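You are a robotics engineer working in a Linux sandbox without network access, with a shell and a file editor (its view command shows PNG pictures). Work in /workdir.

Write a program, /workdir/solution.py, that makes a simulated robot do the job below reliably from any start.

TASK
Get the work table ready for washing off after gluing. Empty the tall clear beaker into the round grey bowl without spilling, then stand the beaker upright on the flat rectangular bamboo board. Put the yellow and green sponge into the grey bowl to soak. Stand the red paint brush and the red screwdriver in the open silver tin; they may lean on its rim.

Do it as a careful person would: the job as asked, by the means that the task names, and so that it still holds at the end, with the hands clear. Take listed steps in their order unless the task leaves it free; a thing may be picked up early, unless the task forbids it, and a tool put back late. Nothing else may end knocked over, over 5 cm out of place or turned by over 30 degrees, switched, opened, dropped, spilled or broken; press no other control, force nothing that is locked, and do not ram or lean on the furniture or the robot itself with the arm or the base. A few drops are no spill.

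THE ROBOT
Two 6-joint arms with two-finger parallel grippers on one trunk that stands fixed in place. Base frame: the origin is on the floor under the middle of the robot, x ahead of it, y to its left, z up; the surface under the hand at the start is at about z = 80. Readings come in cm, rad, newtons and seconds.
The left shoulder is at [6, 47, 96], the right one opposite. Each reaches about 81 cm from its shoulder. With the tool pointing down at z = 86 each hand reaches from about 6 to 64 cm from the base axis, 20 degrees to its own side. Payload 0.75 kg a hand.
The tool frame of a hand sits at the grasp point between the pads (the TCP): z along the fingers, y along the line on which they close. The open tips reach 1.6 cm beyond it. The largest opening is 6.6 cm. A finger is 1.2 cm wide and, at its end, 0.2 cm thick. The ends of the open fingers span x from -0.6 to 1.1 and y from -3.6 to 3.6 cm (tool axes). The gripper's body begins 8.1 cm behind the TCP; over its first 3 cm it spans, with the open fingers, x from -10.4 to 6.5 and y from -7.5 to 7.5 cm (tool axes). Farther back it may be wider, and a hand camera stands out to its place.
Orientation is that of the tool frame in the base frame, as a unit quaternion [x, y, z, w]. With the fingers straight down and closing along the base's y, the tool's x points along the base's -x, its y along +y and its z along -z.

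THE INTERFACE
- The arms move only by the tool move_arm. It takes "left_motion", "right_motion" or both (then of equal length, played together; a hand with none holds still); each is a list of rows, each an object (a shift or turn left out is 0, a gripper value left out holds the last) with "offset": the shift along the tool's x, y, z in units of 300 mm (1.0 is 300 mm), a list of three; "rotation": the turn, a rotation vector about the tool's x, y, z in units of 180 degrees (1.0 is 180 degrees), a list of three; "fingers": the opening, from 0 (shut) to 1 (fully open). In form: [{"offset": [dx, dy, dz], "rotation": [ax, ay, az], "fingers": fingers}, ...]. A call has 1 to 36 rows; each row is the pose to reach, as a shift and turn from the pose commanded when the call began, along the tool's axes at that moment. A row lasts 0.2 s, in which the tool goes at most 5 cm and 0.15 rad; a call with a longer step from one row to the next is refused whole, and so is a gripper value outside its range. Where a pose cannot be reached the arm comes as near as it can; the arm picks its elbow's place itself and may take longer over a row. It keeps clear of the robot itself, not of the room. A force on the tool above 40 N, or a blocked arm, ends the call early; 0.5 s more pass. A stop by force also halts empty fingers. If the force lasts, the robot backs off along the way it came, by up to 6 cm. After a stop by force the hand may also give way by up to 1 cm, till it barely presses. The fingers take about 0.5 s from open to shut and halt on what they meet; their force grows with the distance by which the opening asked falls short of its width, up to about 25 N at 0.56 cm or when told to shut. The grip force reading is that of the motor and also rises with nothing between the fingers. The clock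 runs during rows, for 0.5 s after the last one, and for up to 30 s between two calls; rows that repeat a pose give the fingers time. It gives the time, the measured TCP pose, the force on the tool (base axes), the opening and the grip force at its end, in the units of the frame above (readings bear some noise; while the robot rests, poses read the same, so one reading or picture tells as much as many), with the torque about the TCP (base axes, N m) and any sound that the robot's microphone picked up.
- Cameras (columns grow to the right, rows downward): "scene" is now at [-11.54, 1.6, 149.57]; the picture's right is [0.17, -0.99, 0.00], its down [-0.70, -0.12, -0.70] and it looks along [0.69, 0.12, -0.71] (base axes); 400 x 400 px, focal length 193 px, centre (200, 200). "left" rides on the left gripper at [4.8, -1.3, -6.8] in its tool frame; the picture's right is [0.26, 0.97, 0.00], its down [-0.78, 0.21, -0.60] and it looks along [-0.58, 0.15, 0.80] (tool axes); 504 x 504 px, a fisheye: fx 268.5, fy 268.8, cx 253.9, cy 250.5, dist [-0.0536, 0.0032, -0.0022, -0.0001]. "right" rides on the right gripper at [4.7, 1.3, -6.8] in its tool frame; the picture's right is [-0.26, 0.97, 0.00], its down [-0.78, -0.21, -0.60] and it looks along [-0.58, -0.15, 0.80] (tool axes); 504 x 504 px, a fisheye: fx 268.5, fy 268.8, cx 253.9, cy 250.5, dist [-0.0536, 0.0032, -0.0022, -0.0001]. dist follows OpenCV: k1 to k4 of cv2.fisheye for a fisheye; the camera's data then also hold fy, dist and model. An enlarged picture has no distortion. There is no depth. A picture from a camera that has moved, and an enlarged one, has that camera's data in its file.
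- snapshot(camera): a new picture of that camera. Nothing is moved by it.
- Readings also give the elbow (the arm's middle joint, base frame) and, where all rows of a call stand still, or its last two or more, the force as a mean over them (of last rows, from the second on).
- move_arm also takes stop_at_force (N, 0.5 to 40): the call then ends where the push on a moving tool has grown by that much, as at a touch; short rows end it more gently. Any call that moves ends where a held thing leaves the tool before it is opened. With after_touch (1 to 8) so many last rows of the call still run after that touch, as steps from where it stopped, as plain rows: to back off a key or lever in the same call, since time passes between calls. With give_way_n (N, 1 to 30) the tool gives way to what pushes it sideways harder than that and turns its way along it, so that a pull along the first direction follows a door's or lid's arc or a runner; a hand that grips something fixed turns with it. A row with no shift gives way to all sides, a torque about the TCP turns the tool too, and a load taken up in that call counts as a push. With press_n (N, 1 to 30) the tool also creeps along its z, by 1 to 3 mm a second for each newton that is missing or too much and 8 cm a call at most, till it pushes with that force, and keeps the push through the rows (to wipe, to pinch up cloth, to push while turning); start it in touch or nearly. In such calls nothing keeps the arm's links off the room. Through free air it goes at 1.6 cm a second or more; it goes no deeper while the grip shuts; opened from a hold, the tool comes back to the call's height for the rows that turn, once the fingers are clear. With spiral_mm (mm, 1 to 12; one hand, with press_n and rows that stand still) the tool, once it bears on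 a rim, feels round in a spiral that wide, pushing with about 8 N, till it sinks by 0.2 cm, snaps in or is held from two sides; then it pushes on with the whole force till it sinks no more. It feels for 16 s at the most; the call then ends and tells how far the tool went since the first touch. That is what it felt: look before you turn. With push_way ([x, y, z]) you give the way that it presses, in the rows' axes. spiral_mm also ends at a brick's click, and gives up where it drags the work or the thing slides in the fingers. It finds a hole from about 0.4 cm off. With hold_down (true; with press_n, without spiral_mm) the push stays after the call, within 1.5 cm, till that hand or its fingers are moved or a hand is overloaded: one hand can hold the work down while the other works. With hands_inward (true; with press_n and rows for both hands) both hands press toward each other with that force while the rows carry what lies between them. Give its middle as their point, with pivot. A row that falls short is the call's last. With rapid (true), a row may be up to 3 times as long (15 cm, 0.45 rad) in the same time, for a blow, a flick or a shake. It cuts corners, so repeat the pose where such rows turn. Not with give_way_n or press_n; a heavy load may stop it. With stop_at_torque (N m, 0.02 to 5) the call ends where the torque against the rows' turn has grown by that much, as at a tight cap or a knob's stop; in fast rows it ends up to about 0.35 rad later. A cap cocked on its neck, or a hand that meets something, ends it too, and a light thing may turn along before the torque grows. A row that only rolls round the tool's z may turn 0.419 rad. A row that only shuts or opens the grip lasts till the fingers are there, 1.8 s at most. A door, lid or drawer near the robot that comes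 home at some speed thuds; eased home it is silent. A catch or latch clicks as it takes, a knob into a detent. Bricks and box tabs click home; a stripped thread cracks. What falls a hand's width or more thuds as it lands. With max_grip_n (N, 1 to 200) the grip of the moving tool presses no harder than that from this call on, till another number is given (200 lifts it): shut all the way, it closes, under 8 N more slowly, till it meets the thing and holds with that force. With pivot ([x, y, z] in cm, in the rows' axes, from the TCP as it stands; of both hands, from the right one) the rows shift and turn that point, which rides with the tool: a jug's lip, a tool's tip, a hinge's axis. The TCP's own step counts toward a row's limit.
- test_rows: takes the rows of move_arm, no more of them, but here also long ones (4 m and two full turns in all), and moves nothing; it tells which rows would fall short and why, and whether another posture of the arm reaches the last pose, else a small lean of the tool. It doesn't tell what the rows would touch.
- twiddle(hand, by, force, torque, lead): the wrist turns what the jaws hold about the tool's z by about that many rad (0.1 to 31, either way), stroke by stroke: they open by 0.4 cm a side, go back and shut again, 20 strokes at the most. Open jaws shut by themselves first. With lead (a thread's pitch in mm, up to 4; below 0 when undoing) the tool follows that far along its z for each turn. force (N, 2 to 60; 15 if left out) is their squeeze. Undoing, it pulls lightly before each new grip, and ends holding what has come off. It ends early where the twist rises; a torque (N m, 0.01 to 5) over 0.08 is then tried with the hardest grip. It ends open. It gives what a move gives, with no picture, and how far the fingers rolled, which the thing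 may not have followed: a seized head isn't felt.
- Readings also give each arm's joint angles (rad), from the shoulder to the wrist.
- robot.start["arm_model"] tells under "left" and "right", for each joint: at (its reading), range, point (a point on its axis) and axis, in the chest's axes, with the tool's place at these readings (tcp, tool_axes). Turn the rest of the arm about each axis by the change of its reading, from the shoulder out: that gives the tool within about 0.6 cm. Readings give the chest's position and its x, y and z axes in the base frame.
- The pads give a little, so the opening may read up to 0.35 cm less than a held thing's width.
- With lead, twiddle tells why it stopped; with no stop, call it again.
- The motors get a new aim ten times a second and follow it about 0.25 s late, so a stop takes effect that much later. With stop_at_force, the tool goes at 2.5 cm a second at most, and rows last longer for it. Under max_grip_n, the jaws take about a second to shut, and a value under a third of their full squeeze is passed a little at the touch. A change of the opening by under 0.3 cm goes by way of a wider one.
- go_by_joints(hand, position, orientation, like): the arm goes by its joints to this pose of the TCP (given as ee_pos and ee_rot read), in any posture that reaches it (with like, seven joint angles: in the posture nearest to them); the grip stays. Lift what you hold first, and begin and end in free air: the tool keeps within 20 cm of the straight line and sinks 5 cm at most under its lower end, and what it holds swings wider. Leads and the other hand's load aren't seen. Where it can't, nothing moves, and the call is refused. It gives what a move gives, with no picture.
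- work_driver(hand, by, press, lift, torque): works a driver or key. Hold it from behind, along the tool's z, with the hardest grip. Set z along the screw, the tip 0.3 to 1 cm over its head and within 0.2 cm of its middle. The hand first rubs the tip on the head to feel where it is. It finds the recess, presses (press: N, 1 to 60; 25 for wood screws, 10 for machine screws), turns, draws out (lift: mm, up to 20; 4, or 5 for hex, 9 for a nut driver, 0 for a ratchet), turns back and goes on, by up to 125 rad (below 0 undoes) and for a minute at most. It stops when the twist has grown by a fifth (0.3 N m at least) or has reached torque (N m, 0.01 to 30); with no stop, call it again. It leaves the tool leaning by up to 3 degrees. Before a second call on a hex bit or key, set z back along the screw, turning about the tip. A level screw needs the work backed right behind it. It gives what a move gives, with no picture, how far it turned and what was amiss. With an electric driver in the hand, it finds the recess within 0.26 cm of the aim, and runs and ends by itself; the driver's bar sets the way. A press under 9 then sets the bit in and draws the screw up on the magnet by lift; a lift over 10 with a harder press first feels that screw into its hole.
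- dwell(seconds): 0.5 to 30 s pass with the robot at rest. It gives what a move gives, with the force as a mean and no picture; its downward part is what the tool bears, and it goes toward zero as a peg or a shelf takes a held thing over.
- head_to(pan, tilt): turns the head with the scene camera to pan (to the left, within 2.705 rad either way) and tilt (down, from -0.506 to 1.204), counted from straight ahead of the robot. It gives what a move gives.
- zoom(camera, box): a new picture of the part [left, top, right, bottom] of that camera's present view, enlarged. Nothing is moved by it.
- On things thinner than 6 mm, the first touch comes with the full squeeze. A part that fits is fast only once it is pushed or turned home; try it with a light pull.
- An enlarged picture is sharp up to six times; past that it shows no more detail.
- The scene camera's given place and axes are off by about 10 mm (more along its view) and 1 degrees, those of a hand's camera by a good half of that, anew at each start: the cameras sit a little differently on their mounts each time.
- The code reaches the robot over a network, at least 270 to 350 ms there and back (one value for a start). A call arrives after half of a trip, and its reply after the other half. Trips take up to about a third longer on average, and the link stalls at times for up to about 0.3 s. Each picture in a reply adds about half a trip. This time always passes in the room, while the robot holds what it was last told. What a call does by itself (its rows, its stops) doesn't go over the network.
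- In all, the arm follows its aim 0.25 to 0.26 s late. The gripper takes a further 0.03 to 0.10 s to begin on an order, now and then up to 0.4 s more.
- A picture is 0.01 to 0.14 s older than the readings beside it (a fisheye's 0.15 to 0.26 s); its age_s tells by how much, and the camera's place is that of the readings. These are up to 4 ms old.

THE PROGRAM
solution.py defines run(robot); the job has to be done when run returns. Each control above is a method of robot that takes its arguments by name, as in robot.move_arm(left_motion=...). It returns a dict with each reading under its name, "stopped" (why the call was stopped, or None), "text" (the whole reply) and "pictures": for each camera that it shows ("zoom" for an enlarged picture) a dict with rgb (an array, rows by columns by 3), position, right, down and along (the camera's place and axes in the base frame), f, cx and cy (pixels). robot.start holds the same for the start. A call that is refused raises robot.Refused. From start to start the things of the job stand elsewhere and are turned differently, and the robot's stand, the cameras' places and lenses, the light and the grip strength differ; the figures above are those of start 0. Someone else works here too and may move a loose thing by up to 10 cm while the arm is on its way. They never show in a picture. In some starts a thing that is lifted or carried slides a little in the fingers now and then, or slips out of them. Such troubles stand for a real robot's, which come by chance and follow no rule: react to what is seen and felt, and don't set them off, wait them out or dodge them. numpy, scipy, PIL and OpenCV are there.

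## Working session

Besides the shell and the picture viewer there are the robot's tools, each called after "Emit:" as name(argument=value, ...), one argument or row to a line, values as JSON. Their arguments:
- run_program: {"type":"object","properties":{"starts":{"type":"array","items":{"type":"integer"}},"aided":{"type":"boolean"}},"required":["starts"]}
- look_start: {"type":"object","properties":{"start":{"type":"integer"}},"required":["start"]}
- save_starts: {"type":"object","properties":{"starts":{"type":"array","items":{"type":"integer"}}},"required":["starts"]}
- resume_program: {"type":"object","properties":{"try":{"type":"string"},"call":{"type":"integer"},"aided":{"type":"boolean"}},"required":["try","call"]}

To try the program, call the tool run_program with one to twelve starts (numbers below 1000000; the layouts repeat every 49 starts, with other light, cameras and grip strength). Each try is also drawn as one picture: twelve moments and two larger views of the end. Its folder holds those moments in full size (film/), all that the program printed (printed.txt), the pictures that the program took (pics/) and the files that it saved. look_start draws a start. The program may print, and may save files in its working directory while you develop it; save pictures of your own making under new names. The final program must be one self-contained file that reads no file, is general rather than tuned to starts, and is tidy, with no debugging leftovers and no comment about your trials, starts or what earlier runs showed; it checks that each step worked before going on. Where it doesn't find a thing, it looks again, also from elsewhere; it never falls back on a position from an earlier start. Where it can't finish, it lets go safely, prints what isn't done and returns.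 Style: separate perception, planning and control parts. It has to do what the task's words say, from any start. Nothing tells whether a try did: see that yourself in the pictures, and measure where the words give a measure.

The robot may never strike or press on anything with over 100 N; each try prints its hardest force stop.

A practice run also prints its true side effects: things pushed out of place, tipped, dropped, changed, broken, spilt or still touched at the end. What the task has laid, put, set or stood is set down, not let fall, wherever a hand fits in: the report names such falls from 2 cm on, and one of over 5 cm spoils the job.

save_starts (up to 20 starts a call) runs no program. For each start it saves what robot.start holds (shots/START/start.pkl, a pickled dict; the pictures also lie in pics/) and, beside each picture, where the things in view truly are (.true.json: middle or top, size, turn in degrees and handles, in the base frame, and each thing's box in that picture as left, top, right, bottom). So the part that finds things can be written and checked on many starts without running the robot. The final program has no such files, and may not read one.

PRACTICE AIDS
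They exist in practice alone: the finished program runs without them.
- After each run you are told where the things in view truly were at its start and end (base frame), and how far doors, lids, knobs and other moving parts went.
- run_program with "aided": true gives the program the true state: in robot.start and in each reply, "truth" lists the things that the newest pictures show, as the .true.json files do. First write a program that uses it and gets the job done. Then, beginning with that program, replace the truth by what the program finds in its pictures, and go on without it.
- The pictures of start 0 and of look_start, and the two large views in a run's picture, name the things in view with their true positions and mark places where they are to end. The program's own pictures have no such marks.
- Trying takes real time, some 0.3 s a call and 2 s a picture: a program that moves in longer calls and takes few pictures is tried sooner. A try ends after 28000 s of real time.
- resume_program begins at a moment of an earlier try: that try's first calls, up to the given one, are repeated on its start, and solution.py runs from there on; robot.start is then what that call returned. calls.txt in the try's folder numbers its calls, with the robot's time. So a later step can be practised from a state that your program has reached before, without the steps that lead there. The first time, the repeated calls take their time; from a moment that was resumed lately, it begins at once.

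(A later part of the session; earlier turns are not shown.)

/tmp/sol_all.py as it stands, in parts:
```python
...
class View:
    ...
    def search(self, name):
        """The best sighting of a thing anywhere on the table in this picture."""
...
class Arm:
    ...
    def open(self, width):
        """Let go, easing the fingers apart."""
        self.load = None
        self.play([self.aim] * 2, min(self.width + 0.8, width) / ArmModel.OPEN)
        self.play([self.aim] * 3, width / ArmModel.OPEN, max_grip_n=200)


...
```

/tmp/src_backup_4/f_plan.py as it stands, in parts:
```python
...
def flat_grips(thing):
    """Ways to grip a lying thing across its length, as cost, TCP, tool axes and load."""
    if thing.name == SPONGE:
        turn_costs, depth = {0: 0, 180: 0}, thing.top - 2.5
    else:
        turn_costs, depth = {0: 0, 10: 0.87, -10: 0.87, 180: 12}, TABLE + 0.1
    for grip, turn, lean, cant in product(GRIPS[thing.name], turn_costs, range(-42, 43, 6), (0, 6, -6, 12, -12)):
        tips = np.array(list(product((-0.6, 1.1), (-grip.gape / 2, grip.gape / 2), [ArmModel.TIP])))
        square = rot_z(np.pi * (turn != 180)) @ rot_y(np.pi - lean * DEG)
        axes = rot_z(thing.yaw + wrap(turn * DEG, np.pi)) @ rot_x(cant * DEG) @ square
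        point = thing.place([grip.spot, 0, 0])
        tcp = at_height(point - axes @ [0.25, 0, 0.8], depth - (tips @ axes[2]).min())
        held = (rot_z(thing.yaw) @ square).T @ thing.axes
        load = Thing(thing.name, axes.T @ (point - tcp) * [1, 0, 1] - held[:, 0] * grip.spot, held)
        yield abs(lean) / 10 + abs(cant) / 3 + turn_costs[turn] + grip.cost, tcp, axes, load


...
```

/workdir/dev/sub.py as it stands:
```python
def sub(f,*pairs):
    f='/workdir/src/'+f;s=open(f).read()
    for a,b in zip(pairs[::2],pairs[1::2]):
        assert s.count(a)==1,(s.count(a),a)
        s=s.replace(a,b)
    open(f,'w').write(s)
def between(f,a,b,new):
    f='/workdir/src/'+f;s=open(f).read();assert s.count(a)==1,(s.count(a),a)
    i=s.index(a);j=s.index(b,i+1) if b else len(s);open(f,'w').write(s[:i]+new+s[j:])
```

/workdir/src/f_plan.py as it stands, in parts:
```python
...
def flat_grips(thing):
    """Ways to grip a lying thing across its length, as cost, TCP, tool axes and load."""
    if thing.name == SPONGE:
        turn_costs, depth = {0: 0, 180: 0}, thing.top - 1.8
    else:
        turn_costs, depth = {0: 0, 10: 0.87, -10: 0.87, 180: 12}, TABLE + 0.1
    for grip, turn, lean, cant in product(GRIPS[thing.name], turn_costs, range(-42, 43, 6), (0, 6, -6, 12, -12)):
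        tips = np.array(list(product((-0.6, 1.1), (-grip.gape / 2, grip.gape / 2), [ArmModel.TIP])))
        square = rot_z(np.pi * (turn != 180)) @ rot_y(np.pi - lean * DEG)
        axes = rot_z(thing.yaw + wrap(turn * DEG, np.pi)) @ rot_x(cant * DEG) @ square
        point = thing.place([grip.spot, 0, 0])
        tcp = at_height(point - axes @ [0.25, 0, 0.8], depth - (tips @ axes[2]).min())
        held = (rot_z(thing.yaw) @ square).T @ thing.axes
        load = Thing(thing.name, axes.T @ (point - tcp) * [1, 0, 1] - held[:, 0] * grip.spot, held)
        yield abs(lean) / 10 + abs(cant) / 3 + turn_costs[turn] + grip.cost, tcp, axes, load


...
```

Emit:
run_program(
  starts=[3023,3047,3051,3026,3033,3013,3002,3049],
  aided=true,
)

```text
start 3023: the program ran to its end; ended at 283 s after 100 calls; force stops 0; side effects: none; picture: runs/057_start3023/film.png
truly, at the start (base frame, cm): tall plastic beaker middle [38.8, 1.1, 86.0], turned 96.0 degrees; grey water bowl middle [60.0, 10.0, 83.0], turned -90.0 degrees; bamboo panel middle [50.3, 29.5, 80.9], turned -30.0 degrees; sponge middle [54.9, -4.4, 81.6]; paint brush middle [42.1, -18.6, 80.6], turned 1.0 degrees; brush tin middle [57.6, -31.3, 84.2], turned 131.0 degrees; grey sander stand middle [76.7, 161.6, 37.5], turned -90.0 degrees; red screwdriver middle [41.9, -38.5, 81.1], turned 170.0 degrees
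truly, at the end (base frame, cm): tall plastic beaker middle [50.5, 29.3, 87.9], turned -76.0 degrees; grey water bowl middle [60.0, 10.0, 83.0], turned -90.0 degrees; bamboo panel middle [50.3, 29.5, 80.9], turned -30.0 degrees; sponge middle [60.6, 9.9, 82.0]; paint brush middle [42.1, -18.6, 80.6], turned 1.0 degrees; brush tin middle [57.6, -31.3, 84.2], turned 131.0 degrees; red screwdriver middle [41.9, -38.5, 81.1], turned 170.0 degrees; long trigger clamp release button middle [31.3, 56.7, 108.1], slid to -0.0 (shut 0.0, open 0.5); long trigger clamp jaw middle [31.3, 62.9, 107.8], slid to 44.48 (shut 0.0, open 61.0); front parallel clamp handle middle [36.3, 52.7, 84.4], turned to 0.0 degrees (shut -2880.0, open 2880.0); side parallel clamp jaw middle [27.0, 62.4, 88.6], slid to 62.63 (shut 0.0, open 66.0); short trigger clamp middle [28.4, 71.6, 84.3], turned -54.0 degrees; side parallel clamp handle middle [17.2, 66.8, 88.7], turned to -0.0 degrees (shut -2880.0, open 2880.0); front parallel clamp jaw middle [32.0, 62.6, 84.4], slid to 44.49 (shut 0.0, open 60.0)
truly, parts that move: long trigger clamp release button slides from 0 (shut) to 5 (open) mm: -0 at the start, -0 to -0 on the way, -0 at the end; long trigger clamp jaw slides from 0 (shut) to 610 (open) mm: 444.8 at the start, 444.8 to 444.8 on the way, 444.8 at the end; side parallel clamp release button slides from 0 (shut) to 5 (open) mm: -0 at the start, -0 to -0 on the way, -0 at the end; front parallel clamp handle turns from -2880 (shut) to 2880 (open) degrees: 0 at the start, 0 to 0 on the way, 0 at the end; side parallel clamp jaw slides from 0 (shut) to 660 (open) mm: 626.3 at the start, 626.3 to 626.3 on the way, 626.3 at the end; front parallel clamp release button slides from 0 (shut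) to 5 (open) mm: -0 at the start, -0 to -0 on the way, -0 at the end; side parallel clamp handle turns from -2880 (shut) to 2880 (open) degrees: -0 at the start, -0 to -0 on the way, -0 at the end; green trigger clamp jaw slides from 0 (shut) to 150 (open) mm: 120 at the start, 120 to 120 on the way, 120 at the end
The job is done.

start 3047: the program ran to its end; ended at 160 s after 78 calls; force stops 0; side effects: none; picture: runs/057_start3047/film.png
truly, at the start (base frame, cm): tall plastic beaker middle [37.5, 9.1, 86.0], turned 120.0 degrees; grey water bowl middle [55.0, 20.0, 83.0], turned -90.0 degrees; bamboo panel middle [36.4, 36.9, 80.9], turned 92.0 degrees; sponge middle [50.0, 5.7, 81.6]; paint brush middle [39.2, -17.7, 80.6], turned -122.0 degrees; brush tin middle [51.0, -17.6, 84.2], turned -166.0 degrees; grey sander stand middle [71.8, 171.6, 37.5], turned -90.0 degrees; red screwdriver middle [47.6, -33.9, 81.1], turned 19.0 degrees; short walnut brace middle [65.0, -32.0, 81.5], turned -74.0 degrees; blue shop rag middle [70.1, -49.3, 80.1], its own corners [[58.3, -40.7, 80.1], [60.9, -60.0, 80.1], [80.4, -57.5, 80.2], [77.9, -38.3, 80.2]], 100% lying open
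truly, at the end (base frame, cm): tall plastic beaker middle [36.6, 37.0, 87.9], turned 93.0 degrees; grey water bowl middle [55.0, 20.0, 83.0], turned -90.0 degrees; bamboo panel middle [36.4, 36.9, 80.9], turned 92.0 degrees; sponge middle [54.9, 19.7, 82.0]; paint brush middle [39.2, -17.7, 80.6], turned -122.0 degrees; brush tin middle [51.0, -17.6, 84.2], turned -166.0 degrees; grey sander stand middle [71.8, 171.6, 37.5], turned -90.0 degrees; red screwdriver middle [47.6, -33.9, 81.1], turned 19.0 degrees; long trigger clamp release button middle [26.4, 66.6, 108.1], slid to -0.0 (shut 0.0, open 0.5); long trigger clamp jaw middle [26.4, 72.8, 107.8], slid to 44.48 (shut 0.0, open 61.0); front parallel clamp handle middle [31.4, 62.6, 84.4], turned to 0.0 degrees (shut -2880.0, open 2880.0); side parallel clamp jaw middle [22.1, 72.3, 88.6], slid to 62.63 (shut 0.0, open 66.0)
truly, parts that move: long trigger clamp jaw slides from 0 (shut) to 610 (open) mm: 444.8 at the start, 444.8 to 444.8 on the way, 444.8 at the end; front parallel clamp handle turns from -2880 (shut) to 2880 (open) degrees: 0 at the start, 0 to 0 on the way, 0 at the end; front parallel clamp release button slides from 0 (shut) to 5 (open) mm: -0 at the start, -0 to -0 on the way, -0 at the end; side parallel clamp release button slides from 0 (shut) to 5 (open) mm: -0 at the start, -0 to -0 on the way, -0 at the end; side parallel clamp jaw slides from 0 (shut) to 660 (open) mm: 626.3 at the start, 626.3 to 626.3 on the way, 626.3 at the end; long trigger clamp release button slides from 0 (shut) to 5 (open) mm: -0 at the start, -0 to -0 on the way, -0 at the end; green trigger clamp jaw slides from 0 (shut) to 150 (open) mm: 120 at the start, 120 to 120 on the way, 120 at the end; green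 trigger clamp trigger turns from 0 (shut) to 22 (open) degrees: -0 at the start, -0 to -0 on the way, -0 at the end
The job is done.

start 3051: the program ran to its end; ended at 257 s after 134 calls; force stops 0; side effects: none; picture: runs/057_start3051/film.png
truly, at the start (base frame, cm): tall plastic beaker middle [41.3, 20.2, 86.0], turned 127.0 degrees; grey water bowl middle [60.0, 25.0, 83.0], turned -90.0 degrees; bamboo panel middle [54.2, 42.9, 80.9], turned -7.0 degrees; sponge middle [52.5, 3.1, 81.6]; paint brush middle [43.0, 2.1, 80.6], turned -91.0 degrees; brush tin middle [54.4, -14.4, 84.2], turned -155.0 degrees; red screwdriver middle [45.2, -29.4, 81.1], turned -177.0 degrees
truly, at the end (base frame, cm): tall plastic beaker middle [53.9, 43.2, 87.9], turned -176.0 degrees; grey water bowl middle [60.0, 25.0, 83.0], turned -90.0 degrees; bamboo panel middle [54.2, 42.9, 80.9], turned -7.0 degrees; sponge middle [59.6, 25.2, 83.6]; paint brush middle [43.0, 2.1, 80.6], turned -91.0 degrees; brush tin middle [54.4, -14.4, 84.2], turned -155.0 degrees; grey sander stand middle [76.7, 176.6, 37.5], turned -90.0 degrees; red screwdriver middle [45.2, -29.4, 81.1], turned -177.0 degrees
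truly, parts that move: long trigger clamp trigger turns from 0 (shut) to 22 (open) degrees: -0 at the start, -0 to -0 on the way, -0 at the end; long trigger clamp jaw slides from 0 (shut) to 610 (open) mm: 444.8 at the start, 444.8 to 444.8 on the way, 444.8 at the end; green trigger clamp jaw slides from 0 (shut) to 150 (open) mm: 120 at the start, 120 to 120 on the way, 120 at the end; green trigger clamp trigger turns from 0 (shut) to 22 (open) degrees: -0 at the start, -0 to -0 on the way, -0 at the end; green trigger clamp release button slides from 0 (shut) to 5 (open) mm: -0 at the start, -0 to -0 on the way, -0 at the end; front parallel clamp handle turns from -2880 (shut) to 2880 (open) degrees: 0 at the start, 0 to 0 on the way, 0 at the end; front parallel clamp release button slides from 0 (shut) to 5 (open) mm: -0 at the start, -0 to -0 on the way, -0 at the end
Trouble: the sponge is no longer between the fingers.
Trouble: the sponge is no longer between the fingers.
The job is done.

start 3026: the program ran to its end; ended at 169 s after 78 calls; force stops 0; side effects: none; picture: runs/057_start3026/film.png
truly, at the start (base frame, cm): tall plastic beaker middle [40.6, 29.7, 86.0], turned 93.0 degrees; grey water bowl middle [55.0, 30.0, 83.0], turned -90.0 degrees; bamboo panel middle [47.2, 49.4, 80.9], turned -92.0 degrees; sponge middle [50.9, 17.4, 81.6]; paint brush middle [46.1, 4.7, 80.6], turned 2.0 degrees; brush tin middle [53.4, -11.3, 84.2], turned 14.0 degrees; grey sander stand middle [71.7, 181.6, 37.5], turned -90.0 degrees; red screwdriver middle [41.8, -11.1, 81.1], turned -127.0 degrees; maple glue block middle [62.0, 10.0, 81.6], turned 0.0 degrees
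truly, at the end (base frame, cm): tall plastic beaker middle [47.2, 49.0, 87.9], turned 121.0 degrees; grey water bowl middle [55.0, 30.0, 83.0], turned -90.0 degrees; bamboo panel middle [47.2, 49.4, 80.9], turned -92.0 degrees; sponge middle [54.4, 29.8, 82.0]; paint brush middle [46.1, 4.7, 80.6], turned 2.0 degrees; brush tin middle [53.4, -11.3, 84.2], turned 14.0 degrees; red screwdriver middle [41.8, -11.1, 81.1], turned -127.0 degrees
truly, parts that move: long trigger clamp trigger turns from 0 (shut) to 22 (open) degrees: -0 at the start, -0 to -0 on the way, -0 at the end; green trigger clamp jaw slides from 0 (shut) to 150 (open) mm: 120 at the start, 120 to 120 on the way, 120 at the end; green trigger clamp trigger turns from 0 (shut) to 22 (open) degrees: -0 at the start, -0 to -0 on the way, -0 at the end; green trigger clamp release button slides from 0 (shut) to 5 (open) mm: -0 at the start, -0 to -0 on the way, -0 at the end; front parallel clamp handle turns from -2880 (shut) to 2880 (open) degrees: 0 at the start, 0 to 0 on the way, 0 at the end; front parallel clamp release button slides from 0 (shut) to 5 (open) mm: -0 at the start, -0 to -0 on the way, -0 at the end
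The job is done.

start 3033: the program ran to its end; ended at 225 s after 106 calls; force stops 0; side effects: none; picture: runs/057_start3033/film.png
truly, at the start (base frame, cm): tall plastic beaker middle [42.2, 12.3, 86.0], turned -19.0 degrees; grey water bowl middle [60.0, 20.0, 83.0], turned -90.0 degrees; bamboo panel middle [49.3, 38.3, 80.9], turned -15.0 degrees; sponge middle [46.8, -0.9, 81.6]; paint brush middle [42.3, -17.8, 80.6], turned -163.0 degrees; brush tin middle [57.3, -20.2, 84.2], turned 29.0 degrees; grey sander stand middle [76.7, 171.6, 37.5], turned -90.0 degrees; red screwdriver middle [53.9, -33.1, 81.1], turned 41.0 degrees
truly, at the end (base frame, cm): tall plastic beaker middle [49.5, 39.2, 87.9], turned 81.0 degrees; grey water bowl middle [60.0, 20.0, 83.0], turned -90.0 degrees; bamboo panel middle [49.3, 38.3, 80.9], turned -15.0 degrees; sponge middle [60.7, 20.8, 82.0]; paint brush middle [42.3, -17.8, 80.6], turned -163.0 degrees; brush tin middle [57.3, -20.2, 84.2], turned 29.0 degrees; grey sander stand middle [76.7, 171.6, 37.5], turned -90.0 degrees; red screwdriver middle [53.9, -33.1, 81.1], turned 41.0 degrees; long trigger clamp release button middle [31.3, 66.7, 108.1], slid to -0.0 (shut 0.0, open 0.5); long trigger clamp jaw middle [31.3, 72.9, 107.8], slid to 44.48 (shut 0.0, open 61.0); front parallel clamp handle middle [36.3, 62.7, 84.4], turned to 0.0 degrees (shut -2880.0, open 2880.0); side parallel clamp jaw middle [27.0, 72.4, 88.6], slid to 62.63 (shut 0.0, open 66.0)
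truly, parts that move: long trigger clamp release button slides from 0 (shut) to 5 (open) mm: -0 at the start, -0 to -0 on the way, -0 at the end; long trigger clamp trigger turns from 0 (shut) to 22 (open) degrees: -0 at the start, -0 to -0 on the way, -0 at the end; long trigger clamp jaw slides from 0 (shut) to 610 (open) mm: 444.8 at the start, 444.8 to 444.8 on the way, 444.8 at the end; front parallel clamp handle turns from -2880 (shut) to 2880 (open) degrees: 0 at the start, 0 to 0 on the way, 0 at the end; side parallel clamp release button slides from 0 (shut) to 5 (open) mm: -0 at the start, -0 to -0 on the way, -0 at the end; front parallel clamp release button slides from 0 (shut) to 5 (open) mm: -0 at the start, -0 to -0 on the way, -0 at the end; side parallel clamp jaw slides from 0 (shut) to 660 (open) mm: 626.3 at the start, 626.3 to 626.3 on the way, 626.3 at the end; green trigger clamp jaw slides from 0 (shut) to 150 (open) mm: 120 at the start, 120 to 120 on the way, 120 at the end
Trouble: the sponge is no longer between the fingers.
The job is done.

start 3013: the program ran to its end; ended at 151 s after 81 calls; force stops 0; side effects: none; picture: runs/057_start3013/film.png
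truly, at the start (base frame, cm): tall plastic beaker middle [35.1, 18.8, 86.0], turned 68.0 degrees; grey water bowl middle [55.0, 25.0, 83.0], turned -90.0 degrees; bamboo panel middle [35.4, 36.3, 80.9], turned 88.0 degrees; sponge middle [49.9, 8.5, 81.6]; paint brush middle [46.2, -17.3, 80.6], turned 11.0 degrees; brush tin middle [45.6, -7.4, 84.2], turned -140.0 degrees; red screwdriver middle [54.6, -36.1, 81.1], turned -71.0 degrees
truly, at the end (base frame, cm): tall plastic beaker middle [34.9, 35.9, 87.9], turned 90.0 degrees; grey water bowl middle [55.0, 25.0, 83.0], turned -90.0 degrees; bamboo panel middle [35.4, 36.3, 80.9], turned 88.0 degrees; sponge middle [55.3, 25.9, 82.0]; paint brush middle [46.2, -17.3, 80.6], turned 11.0 degrees; brush tin middle [45.6, -7.4, 84.2], turned -140.0 degrees; red screwdriver middle [54.6, -36.1, 81.1], turned -71.0 degrees; front parallel clamp handle middle [31.3, 67.7, 84.4], turned to 0.0 degrees (shut -2880.0, open 2880.0)
truly, parts that move: long trigger clamp jaw slides from 0 (shut) to 610 (open) mm: 444.8 at the start, 444.8 to 444.8 on the way, 444.8 at the end; front parallel clamp handle turns from -2880 (shut) to 2880 (open) degrees: 0 at the start, 0 to 0 on the way, 0 at the end; green trigger clamp jaw slides from 0 (shut) to 150 (open) mm: 120 at the start, 120 to 120 on the way, 120 at the end; green trigger clamp trigger turns from 0 (shut) to 22 (open) degrees: -0 at the start, -0 to -0 on the way, -0 at the end; green trigger clamp release button slides from 0 (shut) to 5 (open) mm: -0 at the start, -0 to -0 on the way, -0 at the end; front parallel clamp release button slides from 0 (shut) to 5 (open) mm: -0 at the start, -0 to -0 on the way, -0 at the end; front parallel clamp jaw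 slides from 0 (shut) to 600 (open) mm: 444.9 at the start, 444.9 to 444.9 on the way, 444.9 at the end
The job is done.

start 3002: the program ran to its end; ended at 158 s after 80 calls; force stops 0; side effects: none; picture: runs/057_start3002/film.png
truly, at the start (base frame, cm): tall plastic beaker middle [41.3, 20.2, 86.0], turned 127.0 degrees; grey water bowl middle [60.0, 25.0, 83.0], turned -90.0 degrees; bamboo panel middle [54.2, 42.9, 80.9], turned -7.0 degrees; sponge middle [52.5, 3.1, 81.6]; paint brush middle [43.0, 2.1, 80.6], turned -91.0 degrees; brush tin middle [54.4, -14.4, 84.2], turned -155.0 degrees; red screwdriver middle [45.2, -29.4, 81.1], turned -177.0 degrees
truly, at the end (base frame, cm): tall plastic beaker middle [53.6, 44.0, 87.9], turned 178.0 degrees; grey water bowl middle [60.0, 25.0, 83.0], turned -90.0 degrees; bamboo panel middle [54.2, 42.9, 80.9], turned -7.0 degrees; sponge middle [59.8, 25.4, 82.0]; paint brush middle [43.0, 2.1, 80.6], turned -91.0 degrees; brush tin middle [54.4, -14.4, 84.2], turned -155.0 degrees; grey sander stand middle [76.7, 176.6, 37.5], turned -90.0 degrees; red screwdriver middle [45.2, -29.4, 81.1], turned -177.0 degrees
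truly, parts that move: long trigger clamp jaw slides from 0 (shut) to 610 (open) mm: 444.8 at the start, 444.8 to 444.8 on the way, 444.8 at the end; green trigger clamp jaw slides from 0 (shut) to 150 (open) mm: 120 at the start, 120 to 120 on the way, 120 at the end; green trigger clamp trigger turns from 0 (shut) to 22 (open) degrees: -0 at the start, -0 to -0 on the way, -0 at the end; green trigger clamp release button slides from 0 (shut) to 5 (open) mm: -0 at the start, -0 to -0 on the way, -0 at the end; front parallel clamp handle turns from -2880 (shut) to 2880 (open) degrees: 0 at the start, 0 to 0 on the way, 0 at the end; front parallel clamp release button slides from 0 (shut) to 5 (open) mm: -0 at the start, -0 to -0 on the way, -0 at the end
The job is done.

start 3049: the program ran to its end; ended at 167 s after 81 calls; force stops 0; side effects: none; picture: runs/057_start3049/film.png
truly, at the start (base frame, cm): tall plastic beaker middle [34.5, 15.1, 86.0], turned 37.0 degrees; grey water bowl middle [55.0, 20.0, 83.0], turned -90.0 degrees; bamboo panel middle [50.3, 39.8, 80.9], turned 99.0 degrees; sponge middle [48.3, -0.7, 81.6]; paint brush middle [42.9, -18.5, 80.6], turned -82.0 degrees; brush tin middle [53.9, -14.0, 84.2], turned -170.0 degrees; red screwdriver middle [51.2, -30.3, 81.1], turned 64.0 degrees; short walnut brace middle [65.0, -32.0, 81.5], turned -74.0 degrees; blue shop rag middle [70.1, -49.3, 80.1], its own corners [[58.3, -40.7, 80.1], [60.9, -60.0, 80.1], [80.4, -57.5, 80.2], [77.9, -38.3, 80.2]], 100% lying open
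truly, at the end (base frame, cm): tall plastic beaker middle [50.4, 39.1, 87.9], turned 87.0 degrees; grey water bowl middle [55.0, 20.0, 83.0], turned -90.0 degrees; bamboo panel middle [50.3, 39.8, 80.9], turned 99.0 degrees; sponge middle [54.8, 20.6, 82.0]; paint brush middle [42.9, -18.5, 80.6], turned -82.0 degrees; brush tin middle [53.9, -14.0, 84.2], turned -170.0 degrees; red screwdriver middle [51.2, -30.3, 81.1], turned 64.0 degrees; front parallel clamp handle middle [31.3, 62.7, 84.4], turned to 0.0 degrees (shut -2880.0, open 2880.0); side parallel clamp jaw middle [22.0, 72.3, 88.6], slid to 62.63 (shut 0.0, open 66.0)
truly, parts that move: long trigger clamp jaw slides from 0 (shut) to 610 (open) mm: 444.8 at the start, 444.8 to 444.8 on the way, 444.8 at the end; front parallel clamp handle turns from -2880 (shut) to 2880 (open) degrees: 0 at the start, 0 to 0 on the way, 0 at the end; front parallel clamp release button slides from 0 (shut) to 5 (open) mm: -0 at the start, -0 to -0 on the way, -0 at the end; side parallel clamp release button slides from 0 (shut) to 5 (open) mm: -0 at the start, -0 to -0 on the way, -0 at the end; side parallel clamp jaw slides from 0 (shut) to 660 (open) mm: 626.3 at the start, 626.3 to 626.3 on the way, 626.3 at the end; green trigger clamp jaw slides from 0 (shut) to 150 (open) mm: 120 at the start, 120 to 120 on the way, 120 at the end; green trigger clamp trigger turns from 0 (shut) to 22 (open) degrees: -0 at the start, -0 to -0 on the way, -0 at the end; green trigger clamp release button slides from 0 (shut) to 5 (open) mm: -0 at the start, -0 to -0 on the way, -0 at the end
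The job is done.
```

```bash
cd /workdir; for s in 3051 3033; do echo "#### $s"; awk '/PICK sponge/{f=1} f' runs/057_start$s/trace.txt | grep -v "^look\|BOWL\|   held\|touch_down\|step_aside" | sed 's/  */ /g; s/, None, None, None//; s/move<//; s/F \[[^]]*\]//' | cut -c1-150; done
```

```text
#### 3051
PICK sponge left cost 3.9 lean [30. 0.]
 m l 99.1 travel<pick_up [50.9 4.4 94.1] err [ 0.12 -0.19 0.45]  w 6.61 0.0 sp 55.4 ([52.5, 3.1, 81.6])
 m l 102.3 pick_up<take [51.9 3.2 87.3] err [ 0.19 -0.33 0.67]  w 6.61 0.0 sp 55.4 ([52.5, 3.1, 81.6])
 m l 105.6 shift<straddle [52.2 4.2 87.2] err [0.05 0.1 0.59]  w 6.61 0.1 sp 52.3 ([52.5, 3.1, 81.6])
near ['v15'] sponge match 0.95 seen 1.00 [52.1 2.6 81.6] tilt 2 
 m l 107.6 shift<straddle [51.9 3.9 87.2] err [0.06 0.11 0.85]  w 6.61 0.2 sp 52.3 ([52.5, 3.1, 81.6])
near ['v16'] sponge match 0.96 seen 1.00 [52.2 2.7 81.7] tilt 3 
 m l 110.8 shift<straddle [51.9 3.9 84.2] err [ 0.05 0.2 -0.03]  w 6.61 0.0 sp 52.0 ([52.5, 3.1, 81.6])
 m l 112.6 shift<straddle [51.6 2.9 84.1] err [-0.12 -0.1 0.1 ]  w 6.61 0.1 sp 52.5 ([52.3, 2.7, 81.6])
 m l 115.0 shift<straddle [51.2 1.6 83.1] err [ 0.13 -0.02 0.55]  w 6.61 0.1 sp 55.5 ([52.3, 2.3, 81.8])
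 m l 116.0 shift<pick_up [51.2 1.6 83.1] err [ 0.16 -0.03 0.49]  w 6.61 0.0 sp 55.6 ([52.3, 2.3, 81.7])
 m l 119.4 grip<pick_up<take [51.2 1.6 83.1] err [ 0.21 -0.08 0.54]  w 4.6 3.7 sp 55.6 ([52.3, 2.1, 81.8])
 m l 120.6 grip<pick_up<take [51.2 1.6 83.1] err [ 0.2 -0.07 0.53]  w 4.6 3.7 sp 55.6 ([52.3, 2.1, 81.8])
 m l 122.9 shift<pick_up [51.2 1.6 87.3] err [-0.06 -0.28 -0.28]  w 2.62 0.0 sp 55.9 STOP stopped in row 8 (left hand): the held thing left the tool; 
TROUBLE the sponge is no longer between the fingers
 m l 126.4 open<recover [51.1 1.3 87. ] err [0.02 0.02 0.05]  w 2.32 0.0 sp 55.8 ([52.0, 1.7, 81.6])
 m l 128.0 open<recover [51.1 1.3 87. ] err [0.01 0.03 0.04]  w 6.54 0.0 sp 55.8 ([52.0, 1.7, 81.6])
 m l 130.8 shift<recover [50. 2.7 98. ] err [ 0.01 -0.13 0.91]  w 6.54 0.0 sp 56.9 ([52.0, 1.7, 81.6])
PICK sponge left cost 4.4 lean [-36. -0.]
 m l 147.9 travel<pick_up [51. 2.6 94.3] err [-0.21 -0.07 0.1 ]  w 6.54 0.0 sp 54.9 ([52.0, 1.7, 81.6])
 m l 151.2 pick_up<take [51.7 1.7 87.5] err [-0.18 -0.19 -0.14]  w 6.54 0.0 sp 54.6 ([52.0, 1.7, 81.6])
 m l 154.6 shift<straddle [52. 2.7 87.5] err [0.02 0.06 0.49]  w 6.54 0.2 sp 51.7 ([52.0, 1.7, 81.6])
near ['v23'] sponge match 0.96 seen 0.98 [51.7 1.1 82. ] tilt 3 
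 m l 156.8 shift<straddle [51.8 2.3 87.4] err [0.1 0.15 0.62]  w 6.54 0.1 sp 51.7 ([52.0, 1.7, 81.6])
near ['v24'] sponge match 0.97 seen 1.00 [51.7 1.2 82.1] tilt 1 
 m l 160.1 shift<straddle [51.8 2.3 84.3] err [ 0.04 0.22 -0.21]  w 6.54 0.1 sp 51.4 ([52.0, 1.7, 81.6])
 m l 161.9 shift<straddle [51.5 1.3 84.2] err [-0.09 -0.11 0.11]  w 6.54 0.0 sp 52.0 ([51.9, 1.2, 81.6])
 m l 164.3 shift<straddle [51.1 0.1 83.3] err [ 0.13 -0.1 0.62]  w 6.54 0.1 sp 55.1 ([51.8, 0.8, 81.8])
 m l 165.3 shift<pick_up [51.1 0.1 83.3] err [ 0.15 -0.13 0.62]  w 6.54 0.6 sp 55.2 ([51.8, 0.8, 81.8])
 m l 168.6 grip<pick_up<take [51.1 0.1 83.3] err [ 0.22 -0.14 0.67]  w 4.52 3.8 sp 55.2 ([51.8, 0.7, 81.9])
 m l 169.9 grip<pick_up<take [51.1 0.1 83.3] err [ 0.23 -0.15 0.69]  w 4.52 3.3 sp 55.2 ([51.8, 0.7, 81.9])
 m l 172.3 shift<pick_up [51.1 0.1 87.5] err [-0.07 -0.46 0.02]  w 2.43 0.0 sp 55.5 STOP stopped in row 9 (left hand): the held thing left the tool; (
TROUBLE the sponge is no longer between the fingers
 m l 176.0 open<recover [51. -0.4 87.5] err [-0.1 -0. 0.07]  w 2.32 0.2 sp 55.4 ([51.4, -0.1, 81.6])
 m l 177.6 open<recover [51. -0.4 87.5] err [-0.08 -0.09 0.26]  w 6.54 0.0 sp 55.5 ([51.4, -0.1, 81.6])
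 m l 180.4 shift<recover [50. 0.9 98.5] err [-0.02 -0.2 1.28]  w 6.54 0.1 sp 56.5 ([51.4, -0.1, 81.6])
PICK sponge left cost 4.5 lean [-36. -0.]
 m l 195.6 travel<pick_up [50.2 1.1 94.3] err [ 0.01 0. -0.04]  w 6.54 0.1 sp 55.3 ([51.4, -0.1, 81.6])
 m l 198.9 pick_up<take [51.1 0. 87.5] err [-0.06 -0.29 0.48]  w 6.54 0.0 sp 55.4 ([51.4, -0.1, 81.6])
 m l 202.2 shift<straddle [51.4 1. 87.5] err [0.12 0.16 0.56]  w 6.54 0.1 sp 52.4 ([51.4, -0.1, 81.6])
near ['v31'] sponge match 0.97 seen 0.97 [51.1 -0.6 82. ] tilt 2 
 m l 204.5 shift<straddle [51.2 0.5 87.4] err [0.21 0.1 1.04]  w 6.54 0.0 sp 52.6 ([51.4, -0.1, 81.6])
near ['v32'] sponge match 0.97 seen 0.99 [51.1 -0.6 82. ] tilt 3 
 m l 207.7 shift<straddle [51.2 0.5 83.9] err [0.14 0.23 0.02]  w 6.57 0.3 sp 52.3 ([51.4, -0.1, 81.6])
 m l 209.5 shift<straddle [50.8 -0.5 83.8] err [-0.09 -0.22 0.2 ]  w 6.54 0.0 sp 52.8 ([51.0, -1.0, 82.7])
 m l 211.9 shift<straddle [50.3 -1.7 82.9] err [-0.14 -0.16 0.17]  w 6.54 0.1 sp 55.6 ([50.4, -2.6, 83.3])
 m l 213.1 shift<pick_up [50.3 -1.7 83.3] err [-0.1 -0.26 0.5 ]  w 6.54 0.0 sp 55.7 ([50.4, -2.6, 83.3])
 m l 217.7 grip<pick_up<take [50.3 -1.7 83.3] err [-0.09 -0.32 0.77]  w 2.55 4.5 sp 55.7 ([50.9, -1.2, 83.4])
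 m l 218.9 grip<pick_up<take [50.3 -1.7 83.3] err [-0.1 -0.32 0.81]  w 2.55 4.5 sp 55.7 ([50.9, -1.2, 83.4])
 m l 221.3 shift<pick_up [50.3 -1.7 87.5] err [-0.19 -0.32 0.87]  w 2.55 3.9 sp 56.2 ([50.8, -1.3, 87.7])
 m l 223.5 pick_up<take [50.2 1.1 94.3] err [0.03 0.17 0.46]  w 2.55 3.9 sp 55.1 ([50.8, 1.9, 94.0])
 m l 228.3 travel<bring [60.1 25. 96.3] err [-0.2 0.13 0.29]  w 2.55 4.7 sp 54.8 ([60.0, 25.4, 96.1])
near ['v34'] sponge match 0.81 seen 0.77 [59.8 25.4 95.1] tilt 71 
 m l 233.1 shift<let_go [60.5 24.7 90.3] err [-0.03 0.07 -0.16]  w 2.55 3.6 sp 53.7 ([60.6, 25.0, 89.7])
 m l 235.3 shift<let_go [60.5 24.7 87.8] err [-0.12 0.06 -0.17]  w 2.55 4.3 sp 53.0 ([60.6, 25.1, 87.1])
 m l 237.2 shift<let_go [60.5 24.7 86.6] err [-0.06 0.04 -0.18]  w 2.55 4.5 sp 52.9 ([60.6, 25.0, 85.9])
touch 85.22 80.68
 m l 244.4 open<let_go<soak_sponge [60.5 24.7 85.4] err [-0.18 -0. -0.31]  w 3.34 0.1 sp 52.6 ([59.6, 25.2, 83.6])
 m l 245.9 open<let_go<soak_sponge [60.5 24.7 85.4] err [-0.31 0.04 -0.59]  w 6.57 0.0 sp 52.6 ([59.6, 25.2, 83.6])
 m l 250.9 soak_sponge<put_away [60.2 24.8 96.3] err [ 0.07 -0.01 0.6 ]  w 6.57 0.2 sp 55.2 ([59.6, 25.2, 83.6])
share_of_bowl 0.97
share_of_bowl 0.97
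cpu 21
#### 3033
PICK sponge left cost 3.5 lean [-24. -0.]
 m l 111.0 travel<pick_up [45.6 0.5 94.3] err [-0.18 -0.26 0.26]  w 6.6 0.1 sp 55.9 ([46.8, -0.9, 81.6])
 m l 114.5 pick_up<take [46.7 -0.8 87.5] err [-0.1 -0.41 0.36]  w 6.6 0.0 sp 56.0 ([46.8, -0.9, 81.6])
 m l 118.0 shift<straddle [47.3 0.1 87.4] err [ 0.07 -0. 0.46]  w 6.6 0.1 sp 54.1 ([46.8, -0.9, 81.6])
near ['v15'] sponge match 0.97 seen 1.00 [47.2 -1.4 82.6] tilt 4 
 m l 121.2 shift<straddle [47.3 0.1 84.6] err [0.06 0.06 0. ]  w 6.6 0.0 sp 53.7 ([46.8, -0.9, 81.6])
 m l 123.1 shift<straddle [46.7 -0.8 84.5] err [-0.02 -0.18 0.24]  w 6.6 0.0 sp 54.1 ([46.5, -1.4, 81.6])
 m l 125.8 shift<straddle [45.9 -1.9 83.5] err [-0.02 -0.28 0.51]  w 6.6 0.0 sp 55.9 ([46.3, -1.8, 82.1])
 m l 127.0 shift<pick_up [45.9 -1.9 83.3] err [ 0.06 -0.44 0.73]  w 6.6 0.0 sp 55.9 ([46.3, -1.9, 82.1])
 m l 130.4 grip<pick_up<take [45.9 -1.9 83.3] err [-0.02 -0.29 0.48]  w 4.8 4.0 sp 55.8 ([46.3, -1.9, 82.0])
 m l 131.6 grip<pick_up<take [45.9 -1.9 83.3] err [-0.01 -0.31 0.48]  w 4.8 3.8 sp 55.8 ([46.3, -1.9, 82.0])
 m l 134.3 shift<pick_up [45.9 -1.9 87.5] err [-0.16 -0.36 0.06]  w 2.78 0.3 sp 56.2 STOP stopped in row 9 (left hand): the held thing left the tool; 
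TROUBLE the sponge is no longer between the fingers
 m l 138.4 open<recover [45.7 -2.3 87.6] err [-0. -0.02 0.01]  w 2.78 0.0 sp 56.2 ([46.4, -1.3, 81.6])
 m l 140.1 open<recover [45.7 -2.3 87.6] err [-0.04 -0.08 0.09]  w 6.6 0.0 sp 56.2 ([46.4, -1.3, 81.6])
 m l 142.9 shift<recover [44.5 -0.7 98.6] err [ 0.04 -0.24 1. ]  w 6.6 0.1 sp 57.3 ([46.4, -1.3, 81.6])
PICK sponge left cost 3.8 lean [-24. 0.]
 m l 164.7 travel<pick_up [45.3 0.1 94.3] err [-0.05 -0.17 0.31]  w 6.6 0.0 sp 56.1 ([46.4, -1.3, 81.6])
 m l 168.1 pick_up<take [46.3 -1.2 87.5] err [-0.02 -0.25 0.25]  w 6.6 0.0 sp 56.1 ([46.4, -1.3, 81.6])
 m l 171.5 shift<straddle [46.9 -0.3 87.4] err [0.08 0.09 0.38]  w 6.6 0.1 sp 54.0 ([46.4, -1.3, 81.6])
near ['v22'] sponge match 0.97 seen 1.00 [46.7 -1.8 82.7] tilt 5 
 m l 174.0 shift<straddle [47.1 -0.7 87.4] err [0.12 0.05 0.19]  w 6.6 0.0 sp 54.5 ([46.4, -1.3, 81.6])
near ['v23'] sponge match 0.97 seen 1.00 [46.8 -1.7 82.7] tilt 3 
 m l 177.0 shift<straddle [47.1 -0.7 84.8] err [ 0.06 0.15 -0.13]  w 6.6 0.0 sp 54.0 ([46.4, -1.3, 81.6])
 m l 178.8 shift<straddle [46.5 -1.6 84.7] err [-0.03 -0.08 0.23]  w 6.6 0.1 sp 54.4 ([46.1, -1.8, 81.6])
 m l 181.4 shift<straddle [45.8 -2.7 83.8] err [-0.06 -0.13 0.23]  w 6.6 0.2 sp 56.6 ([46.0, -2.2, 81.7])
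 m l 182.4 shift<pick_up [45.8 -2.7 83.3] err [-0. -0.29 0.38]  w 6.6 0.1 sp 56.6 ([46.0, -2.3, 81.6])
 m l 185.4 grip<pick_up<take [45.8 -2.7 83.3] err [-0.08 -0.22 0.18]  w 5.16 3.5 sp 56.5 ([45.9, -2.3, 81.6])
 m l 186.7 grip<pick_up<take [45.8 -2.7 83.3] err [-0.08 -0.23 0.17]  w 5.16 3.9 sp 56.5 ([45.9, -2.3, 81.6])
 m l 189.3 shift<pick_up [45.8 -2.7 87.5] err [-0.17 -0.27 0.61]  w 4.98 4.4 sp 57.1 ([45.8, -2.3, 86.0])
 m l 191.4 pick_up<take [45.3 0.1 94.3] err [-0.11 0.13 0.24]  w 4.98 3.5 sp 56.0 ([45.4, 0.9, 92.4])
 m l 195.9 travel<bring [59.6 20.2 96.3] err [-0.03 -0.02 0.34]  w 4.98 3.3 sp 55.0 ([59.4, 20.5, 94.3])
near ['v25'] sponge match 0.92 seen 0.73 [59.1 20.2 94.7] tilt 6 
 m l 200.5 shift<let_go [60.4 19.6 90.3] err [-0.03 0.1 -0.11]  w 4.98 3.5 sp 54.2 ([60.2, 20.0, 87.9])
 m l 202.8 shift<let_go [60.4 19.6 87.8] err [-0.03 0.11 -0.03]  w 4.98 3.4 sp 53.7 ([60.1, 19.9, 85.5])
 m l 204.9 shift<let_go [60.4 19.6 86.6] err [-0.03 0.03 -0.02]  w 4.98 4.2 sp 53.5 ([60.1, 19.9, 84.3])
touch 85.32 81.98
 m l 212.3 open<let_go<soak_sponge [60.4 19.6 85.4] err [-0.12 0.1 -0.35]  w 5.84 1.7 sp 53.2 ([60.0, 19.9, 82.8])
 m l 213.7 open<let_go<soak_sponge [60.4 19.6 85.4] err [-0.18 0.1 -0.39]  w 6.6 0.2 sp 53.2 ([60.0, 20.0, 82.0])
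 m l 218.8 soak_sponge<put_away [59.6 20. 96.3] err [ 0.13 -0.08 0.78]  w 6.6 0.1 sp 55.4 ([60.7, 20.8, 82.0])
share_of_bowl 1.0
share_of_bowl 1.0
cpu 26
```

```bash
cd /workdir; for s in 3023 3047 3026 3013 3002 3049; do echo "#### $s"; awk '/PICK sponge/{f=1} f' runs/057_start$s/trace.txt | grep "PICK\|grip<\|   held\|open<" | sed 's/  */ /g; s/, None, None, None//; s/move<//; s/F \[[^]]*\]//' | cut -c1-150; done
```

```text
#### 3023
PICK sponge left cost 5.1 lean [-18. -0.]
 m l 239.9 grip<pick_up<take [44.9 1.5 83.3] err [ 0.1 -0.13 -0.11]  w 4.97 4.4 sp 55.6 ([45.0, 1.5, 81.6])
 m l 241.2 grip<pick_up<take [44.9 1.5 83.3] err [ 0.09 -0.12 -0.14]  w 4.97 4.2 sp 55.5 ([45.0, 1.5, 81.6])
 held sponge [59.59 10.33 94.86] ([59.7, 10.5, 94.9])
 held sponge [60.87 9.56 84.86] ([61.0, 9.8, 84.8])
 m l 268.9 open<let_go<soak_sponge [60.4 9.6 85.2] err [ 0.01 0.23 -0.22]  w 5.82 2.6 sp 55.0 ([60.9, 9.9, 83.5])
 m l 271.1 open<let_go<soak_sponge [60.4 9.6 85.2] err [ 0.02 0.23 -0.2 ]  w 6.6 0.0 sp 55.0 ([60.6, 9.9, 82.0])
#### 3047
PICK sponge left cost 4.5 lean [30. -0.]
 m l 119.7 grip<pick_up<take [51.4 6.1 83.1] err [ 0.09 0.01 -0.11]  w 5.15 3.3 sp 55.9 ([51.2, 5.8, 81.6])
 m l 121.0 grip<pick_up<take [51.4 6.1 83.1] err [ 0.13 0.01 -0.09]  w 4.88 3.4 sp 55.9 ([51.3, 5.8, 81.6])
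 held sponge [53.75 20.34 94.81] ([53.5, 20.6, 94.9])
 held sponge [55.19 19.16 84.75] ([54.9, 19.4, 84.8])
 m l 146.5 open<let_go<soak_sponge [55.2 19.4 85.2] err [-0.11 -0.07 -0.18]  w 5.68 1.8 sp 53.7 ([54.9, 19.4, 83.6])
 m l 148.6 open<let_go<soak_sponge [55.2 19.4 85.2] err [-0.08 -0.03 -0.19]  w 6.58 0.0 sp 53.7 ([54.9, 19.7, 82.0])
#### 3026
PICK sponge left cost 2.8 lean [-0. -0.]
 m l 119.7 grip<pick_up<take [48.5 16. 83. ] err [-0.05 -0.07 -0.14]  w 5.11 3.5 sp 53.2 ([51.1, 16.5, 81.6])
 m l 121.0 grip<pick_up<take [48.5 16. 83. ] err [-0.07 -0.06 -0.17]  w 5.11 3.5 sp 53.1 ([51.1, 16.5, 81.6])
 held sponge [52.49 30.49 95.39] ([52.0, 30.3, 95.4])
 held sponge [54.38 29.74 84.9 ] ([53.9, 29.5, 85.0])
 m l 156.3 open<let_go<soak_sponge [56.6 30.1 85. ] err [-0.02 0.14 -0.13]  w 5.73 2.2 sp 54.1 ([53.8, 29.6, 84.1])
 m l 157.8 open<let_go<soak_sponge [56.6 30.1 85. ] err [-0.08 0.1 -0.21]  w 6.59 0.1 sp 54.1 ([54.4, 29.8, 82.0])
#### 3013
PICK sponge left cost 2.2 lean [-18. 0.]
 m l 113.1 grip<pick_up<take [49.6 6.6 83.3] err [ 0.04 -0.24 0.15]  w 5.16 4.2 sp 55.5 ([49.8, 7.6, 81.6])
 m l 114.3 grip<pick_up<take [49.6 6.6 83.3] err [ 0.04 -0.24 0.14]  w 5.16 3.8 sp 55.5 ([49.8, 7.5, 81.6])
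 held sponge [54.71 24.99 94.81] ([54.5, 25.5, 94.7])
 held sponge [55.08 24.46 84.69] ([54.9, 25.1, 84.6])
 m l 138.7 open<let_go<soak_sponge [55.4 24.4 85.3] err [-0.19 -0.12 -0.26]  w 5.88 2.4 sp 51.5 ([54.9, 25.0, 83.5])
 m l 140.3 open<let_go<soak_sponge [55.4 24.4 85.3] err [-0.23 -0.16 -0.3 ]  w 6.56 0.1 sp 51.5 ([54.6, 25.0, 82.2])
#### 3002
PICK sponge left cost 4.0 lean [-30. 0.]
 m l 118.8 grip<pick_up<take [51.7 1.6 83.3] err [ 0.26 -0.3 0.92]  w 4.29 3.9 sp 56.2 ([52.2, 1.8, 82.3])
 m l 120.1 grip<pick_up<take [51.7 1.6 83.3] err [ 0.27 -0.3 0.96]  w 4.29 3.5 sp 56.2 ([52.2, 1.8, 82.3])
 held sponge [57.98 25.87 94.84] ([57.2, 25.4, 93.9])
 held sponge [59.86 25.14 84.69] ([59.2, 24.8, 83.6])
 m l 145.9 open<let_go<soak_sponge [60.2 25. 85.4] err [ 0.02 0.24 -0.18]  w 3.1 2.4 sp 54.3 ([59.3, 24.8, 82.7])
 m l 147.6 open<let_go<soak_sponge [60.2 25. 85.4] err [ 0.02 0.28 -0.21]  w 6.58 0.0 sp 54.3 ([59.2, 24.0, 83.1])
#### 3049
PICK sponge left cost 3.7 lean [30. -0.]
 m l 125.0 grip<pick_up<take [47.5 -1. 83.1] err [-0.05 -0.14 0.14]  w 4.9 3.7 sp 54.9 ([47.8, -1.9, 81.6])
 m l 126.3 grip<pick_up<take [47.5 -1. 83.1] err [-0.04 -0.15 0.16]  w 4.9 3.7 sp 55.0 ([47.8, -1.9, 81.6])
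 held sponge [54. 20.84 94.73] ([53.8, 20.3, 94.1])
 held sponge [55.26 20.88 84.82] ([55.1, 20.4, 84.1])
 m l 152.9 open<let_go<soak_sponge [55.1 20.8 85.2] err [ 0.02 0.19 -0.12]  w 4.99 2.6 sp 53.0 ([55.2, 20.6, 82.9])
 m l 154.6 open<let_go<soak_sponge [55.1 20.8 85.2] err [ 0.02 0.25 -0.24]  w 6.59 0.1 sp 53.0 ([54.8, 20.6, 82.0])
```

```bash
cd /workdir/dev; python3 - <<'EOF'
from sub import *
sub('f_plan.py','thing.top - 1.8','thing.top - 2.5')
EOF
cat > t43.py <<'EOF'
import glob,re,numpy as np
f=lambda s:np.array(list(map(float,s.split())))
rows=[]
for d in sorted(glob.glob('../runs/04[6-9]_*')+glob.glob('../runs/05[0-6]_*')):
    try: L=[l for l in open(d+'/trace.txt') if 'BOWL' not in l]
    except: continue
    for i,l in enumerate(L):
        if l.startswith('PICK sponge'):
            lean=f(re.search(r'lean \[(.*?)\]',l)[1]); seg=[]
            for k in L[i+1:]:
                seg.append(k)
                if 'grip<' in k or 'PICK' in k: break
            if 'grip<' not in seg[-1]: continue
            near=[k for k in seg if k.startswith('near')]
            st=[k for k in seg if 'straddle' in k and k.startswith('  m')]
            if not near or len(st)<4: continue
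            z=f(re.findall(r'\[(.*?)\]',near[-1])[1])[2]
            g=lambda k:[f(x) for x in re.findall(r'\[(.*?)\]',k)[:3]]
            lag=g(st[-4])[1][2]; lag2=g(st[-3])[1][2]
            h=0.2-lag+lag2-(z-81.6)
            w=float(re.search(r' w ([\d.]+)',seg[-1])[1])
            rows.append((h,f"{d[8:].replace('start','')} lean {lean[0]:.0f} sag {z-81.6:.1f} lag {lag:.1f} h {h:.1f} after {g(st[-1])[1][2]:.1f} grip {g(seg[-1])[1][2]:.1f} w {w:.1f}"))
rows.sort()
for h,r in rows[:14]+rows[14:-8:5]+rows[-8:]: print(r)
print(len(rows),np.percentile([r[0] for r in rows],[10,50,90]))
EOF
python3 t43.py
```

```text
056_3033 lean -24 sag 1.0 lag 0.4 h -1.2 after 0.5 grip -0.3 w 5.4
050_2049 lean -12 sag 0.9 lag 0.4 h -1.1 after 0.2 grip -0.3 w 5.5
049_2049 lean -12 sag 0.8 lag 0.4 h -1.0 after 0.4 grip -0.3 w 5.6
050_3002 lean 30 sag 0.2 lag 0.9 h -1.0 after 0.5 grip 0.2 w 5.2
054_3013 lean -18 sag 0.4 lag 0.6 h -0.9 after 0.1 grip -0.1 w 5.4
049_2053 lean -24 sag 0.6 lag 0.4 h -0.8 after 0.5 grip -0.3 w 5.4
056_3051 lean 30 sag 0.1 lag 0.6 h -0.8 after 0.5 grip -0.1 w 5.3
056_3062 lean -18 sag 0.2 lag 0.7 h -0.7 after 0.5 grip 0.0 w 5.4
050_3009 lean -6 sag 0.2 lag 0.6 h -0.7 after 0.1 grip -0.3 w 5.5
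048_2043 lean -30 sag 0.5 lag 0.3 h -0.6 after 0.2 grip 0.1 w 5.3
054_3014 lean -0 sag 0.5 lag 0.2 h -0.6 after 0.1 grip -0.3 w 5.3
055_3002 lean 30 sag 0.2 lag 0.5 h -0.6 after 0.2 grip -0.0 w 5.5
054_3020 lean -12 sag 0.4 lag 0.2 h -0.6 after 0.2 grip -0.2 w 5.3
054_3011 lean -12 sag 0.3 lag 0.4 h -0.6 after 0.2 grip -0.2 w 5.3
054_3016 lean -0 sag 0.3 lag 0.3 h -0.6 after 0.1 grip -0.4 w 5.5
049_2056 lean 0 sag 0.3 lag 0.2 h -0.5 after 0.1 grip -0.3 w 5.5
049_2052 lean -0 sag 0.3 lag 0.2 h -0.4 after 0.1 grip -0.5 w 5.7
054_3019 lean -0 sag 0.3 lag 0.1 h -0.3 after 0.2 grip -0.3 w 5.2
056_3023 lean -24 sag 0.2 lag 0.2 h -0.3 after 0.1 grip -0.2 w 5.2
054_3021 lean -0 sag 0.2 lag 0.1 h -0.1 after 0.1 grip -0.4 w 5.5
056_3047 lean 24 sag -0.2 lag 0.4 h -0.0 after 0.2 grip -0.3 w 5.4
054_3022 lean -0 sag -0.1 lag 0.2 h -0.0 after 0.1 grip -0.3 w 5.5
049_2020 lean 30 sag -0.1 lag 0.3 h 0.0 after 0.3 grip -0.1 w 5.3
056_3061 lean -24 sag -0.3 lag 0.3 h 0.0 after 0.1 grip -0.3 w 5.3
050_3010 lean -0 sag -0.1 lag 0.1 h 0.0 after -0.1 grip -0.2 w 5.4
054_3017 lean -18 sag -0.1 lag 0.2 h 0.0 after 0.4 grip -0.4 w 5.4
054_3015 lean 0 sag -0.2 lag 0.2 h 0.1 after 0.2 grip -0.3 w 5.5
056_3026 lean -0 sag -0.2 lag 0.2 h 0.7 after 0.1 grip -0.2 w 5.4
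52 [-0.804 -0.39   0.008]
```

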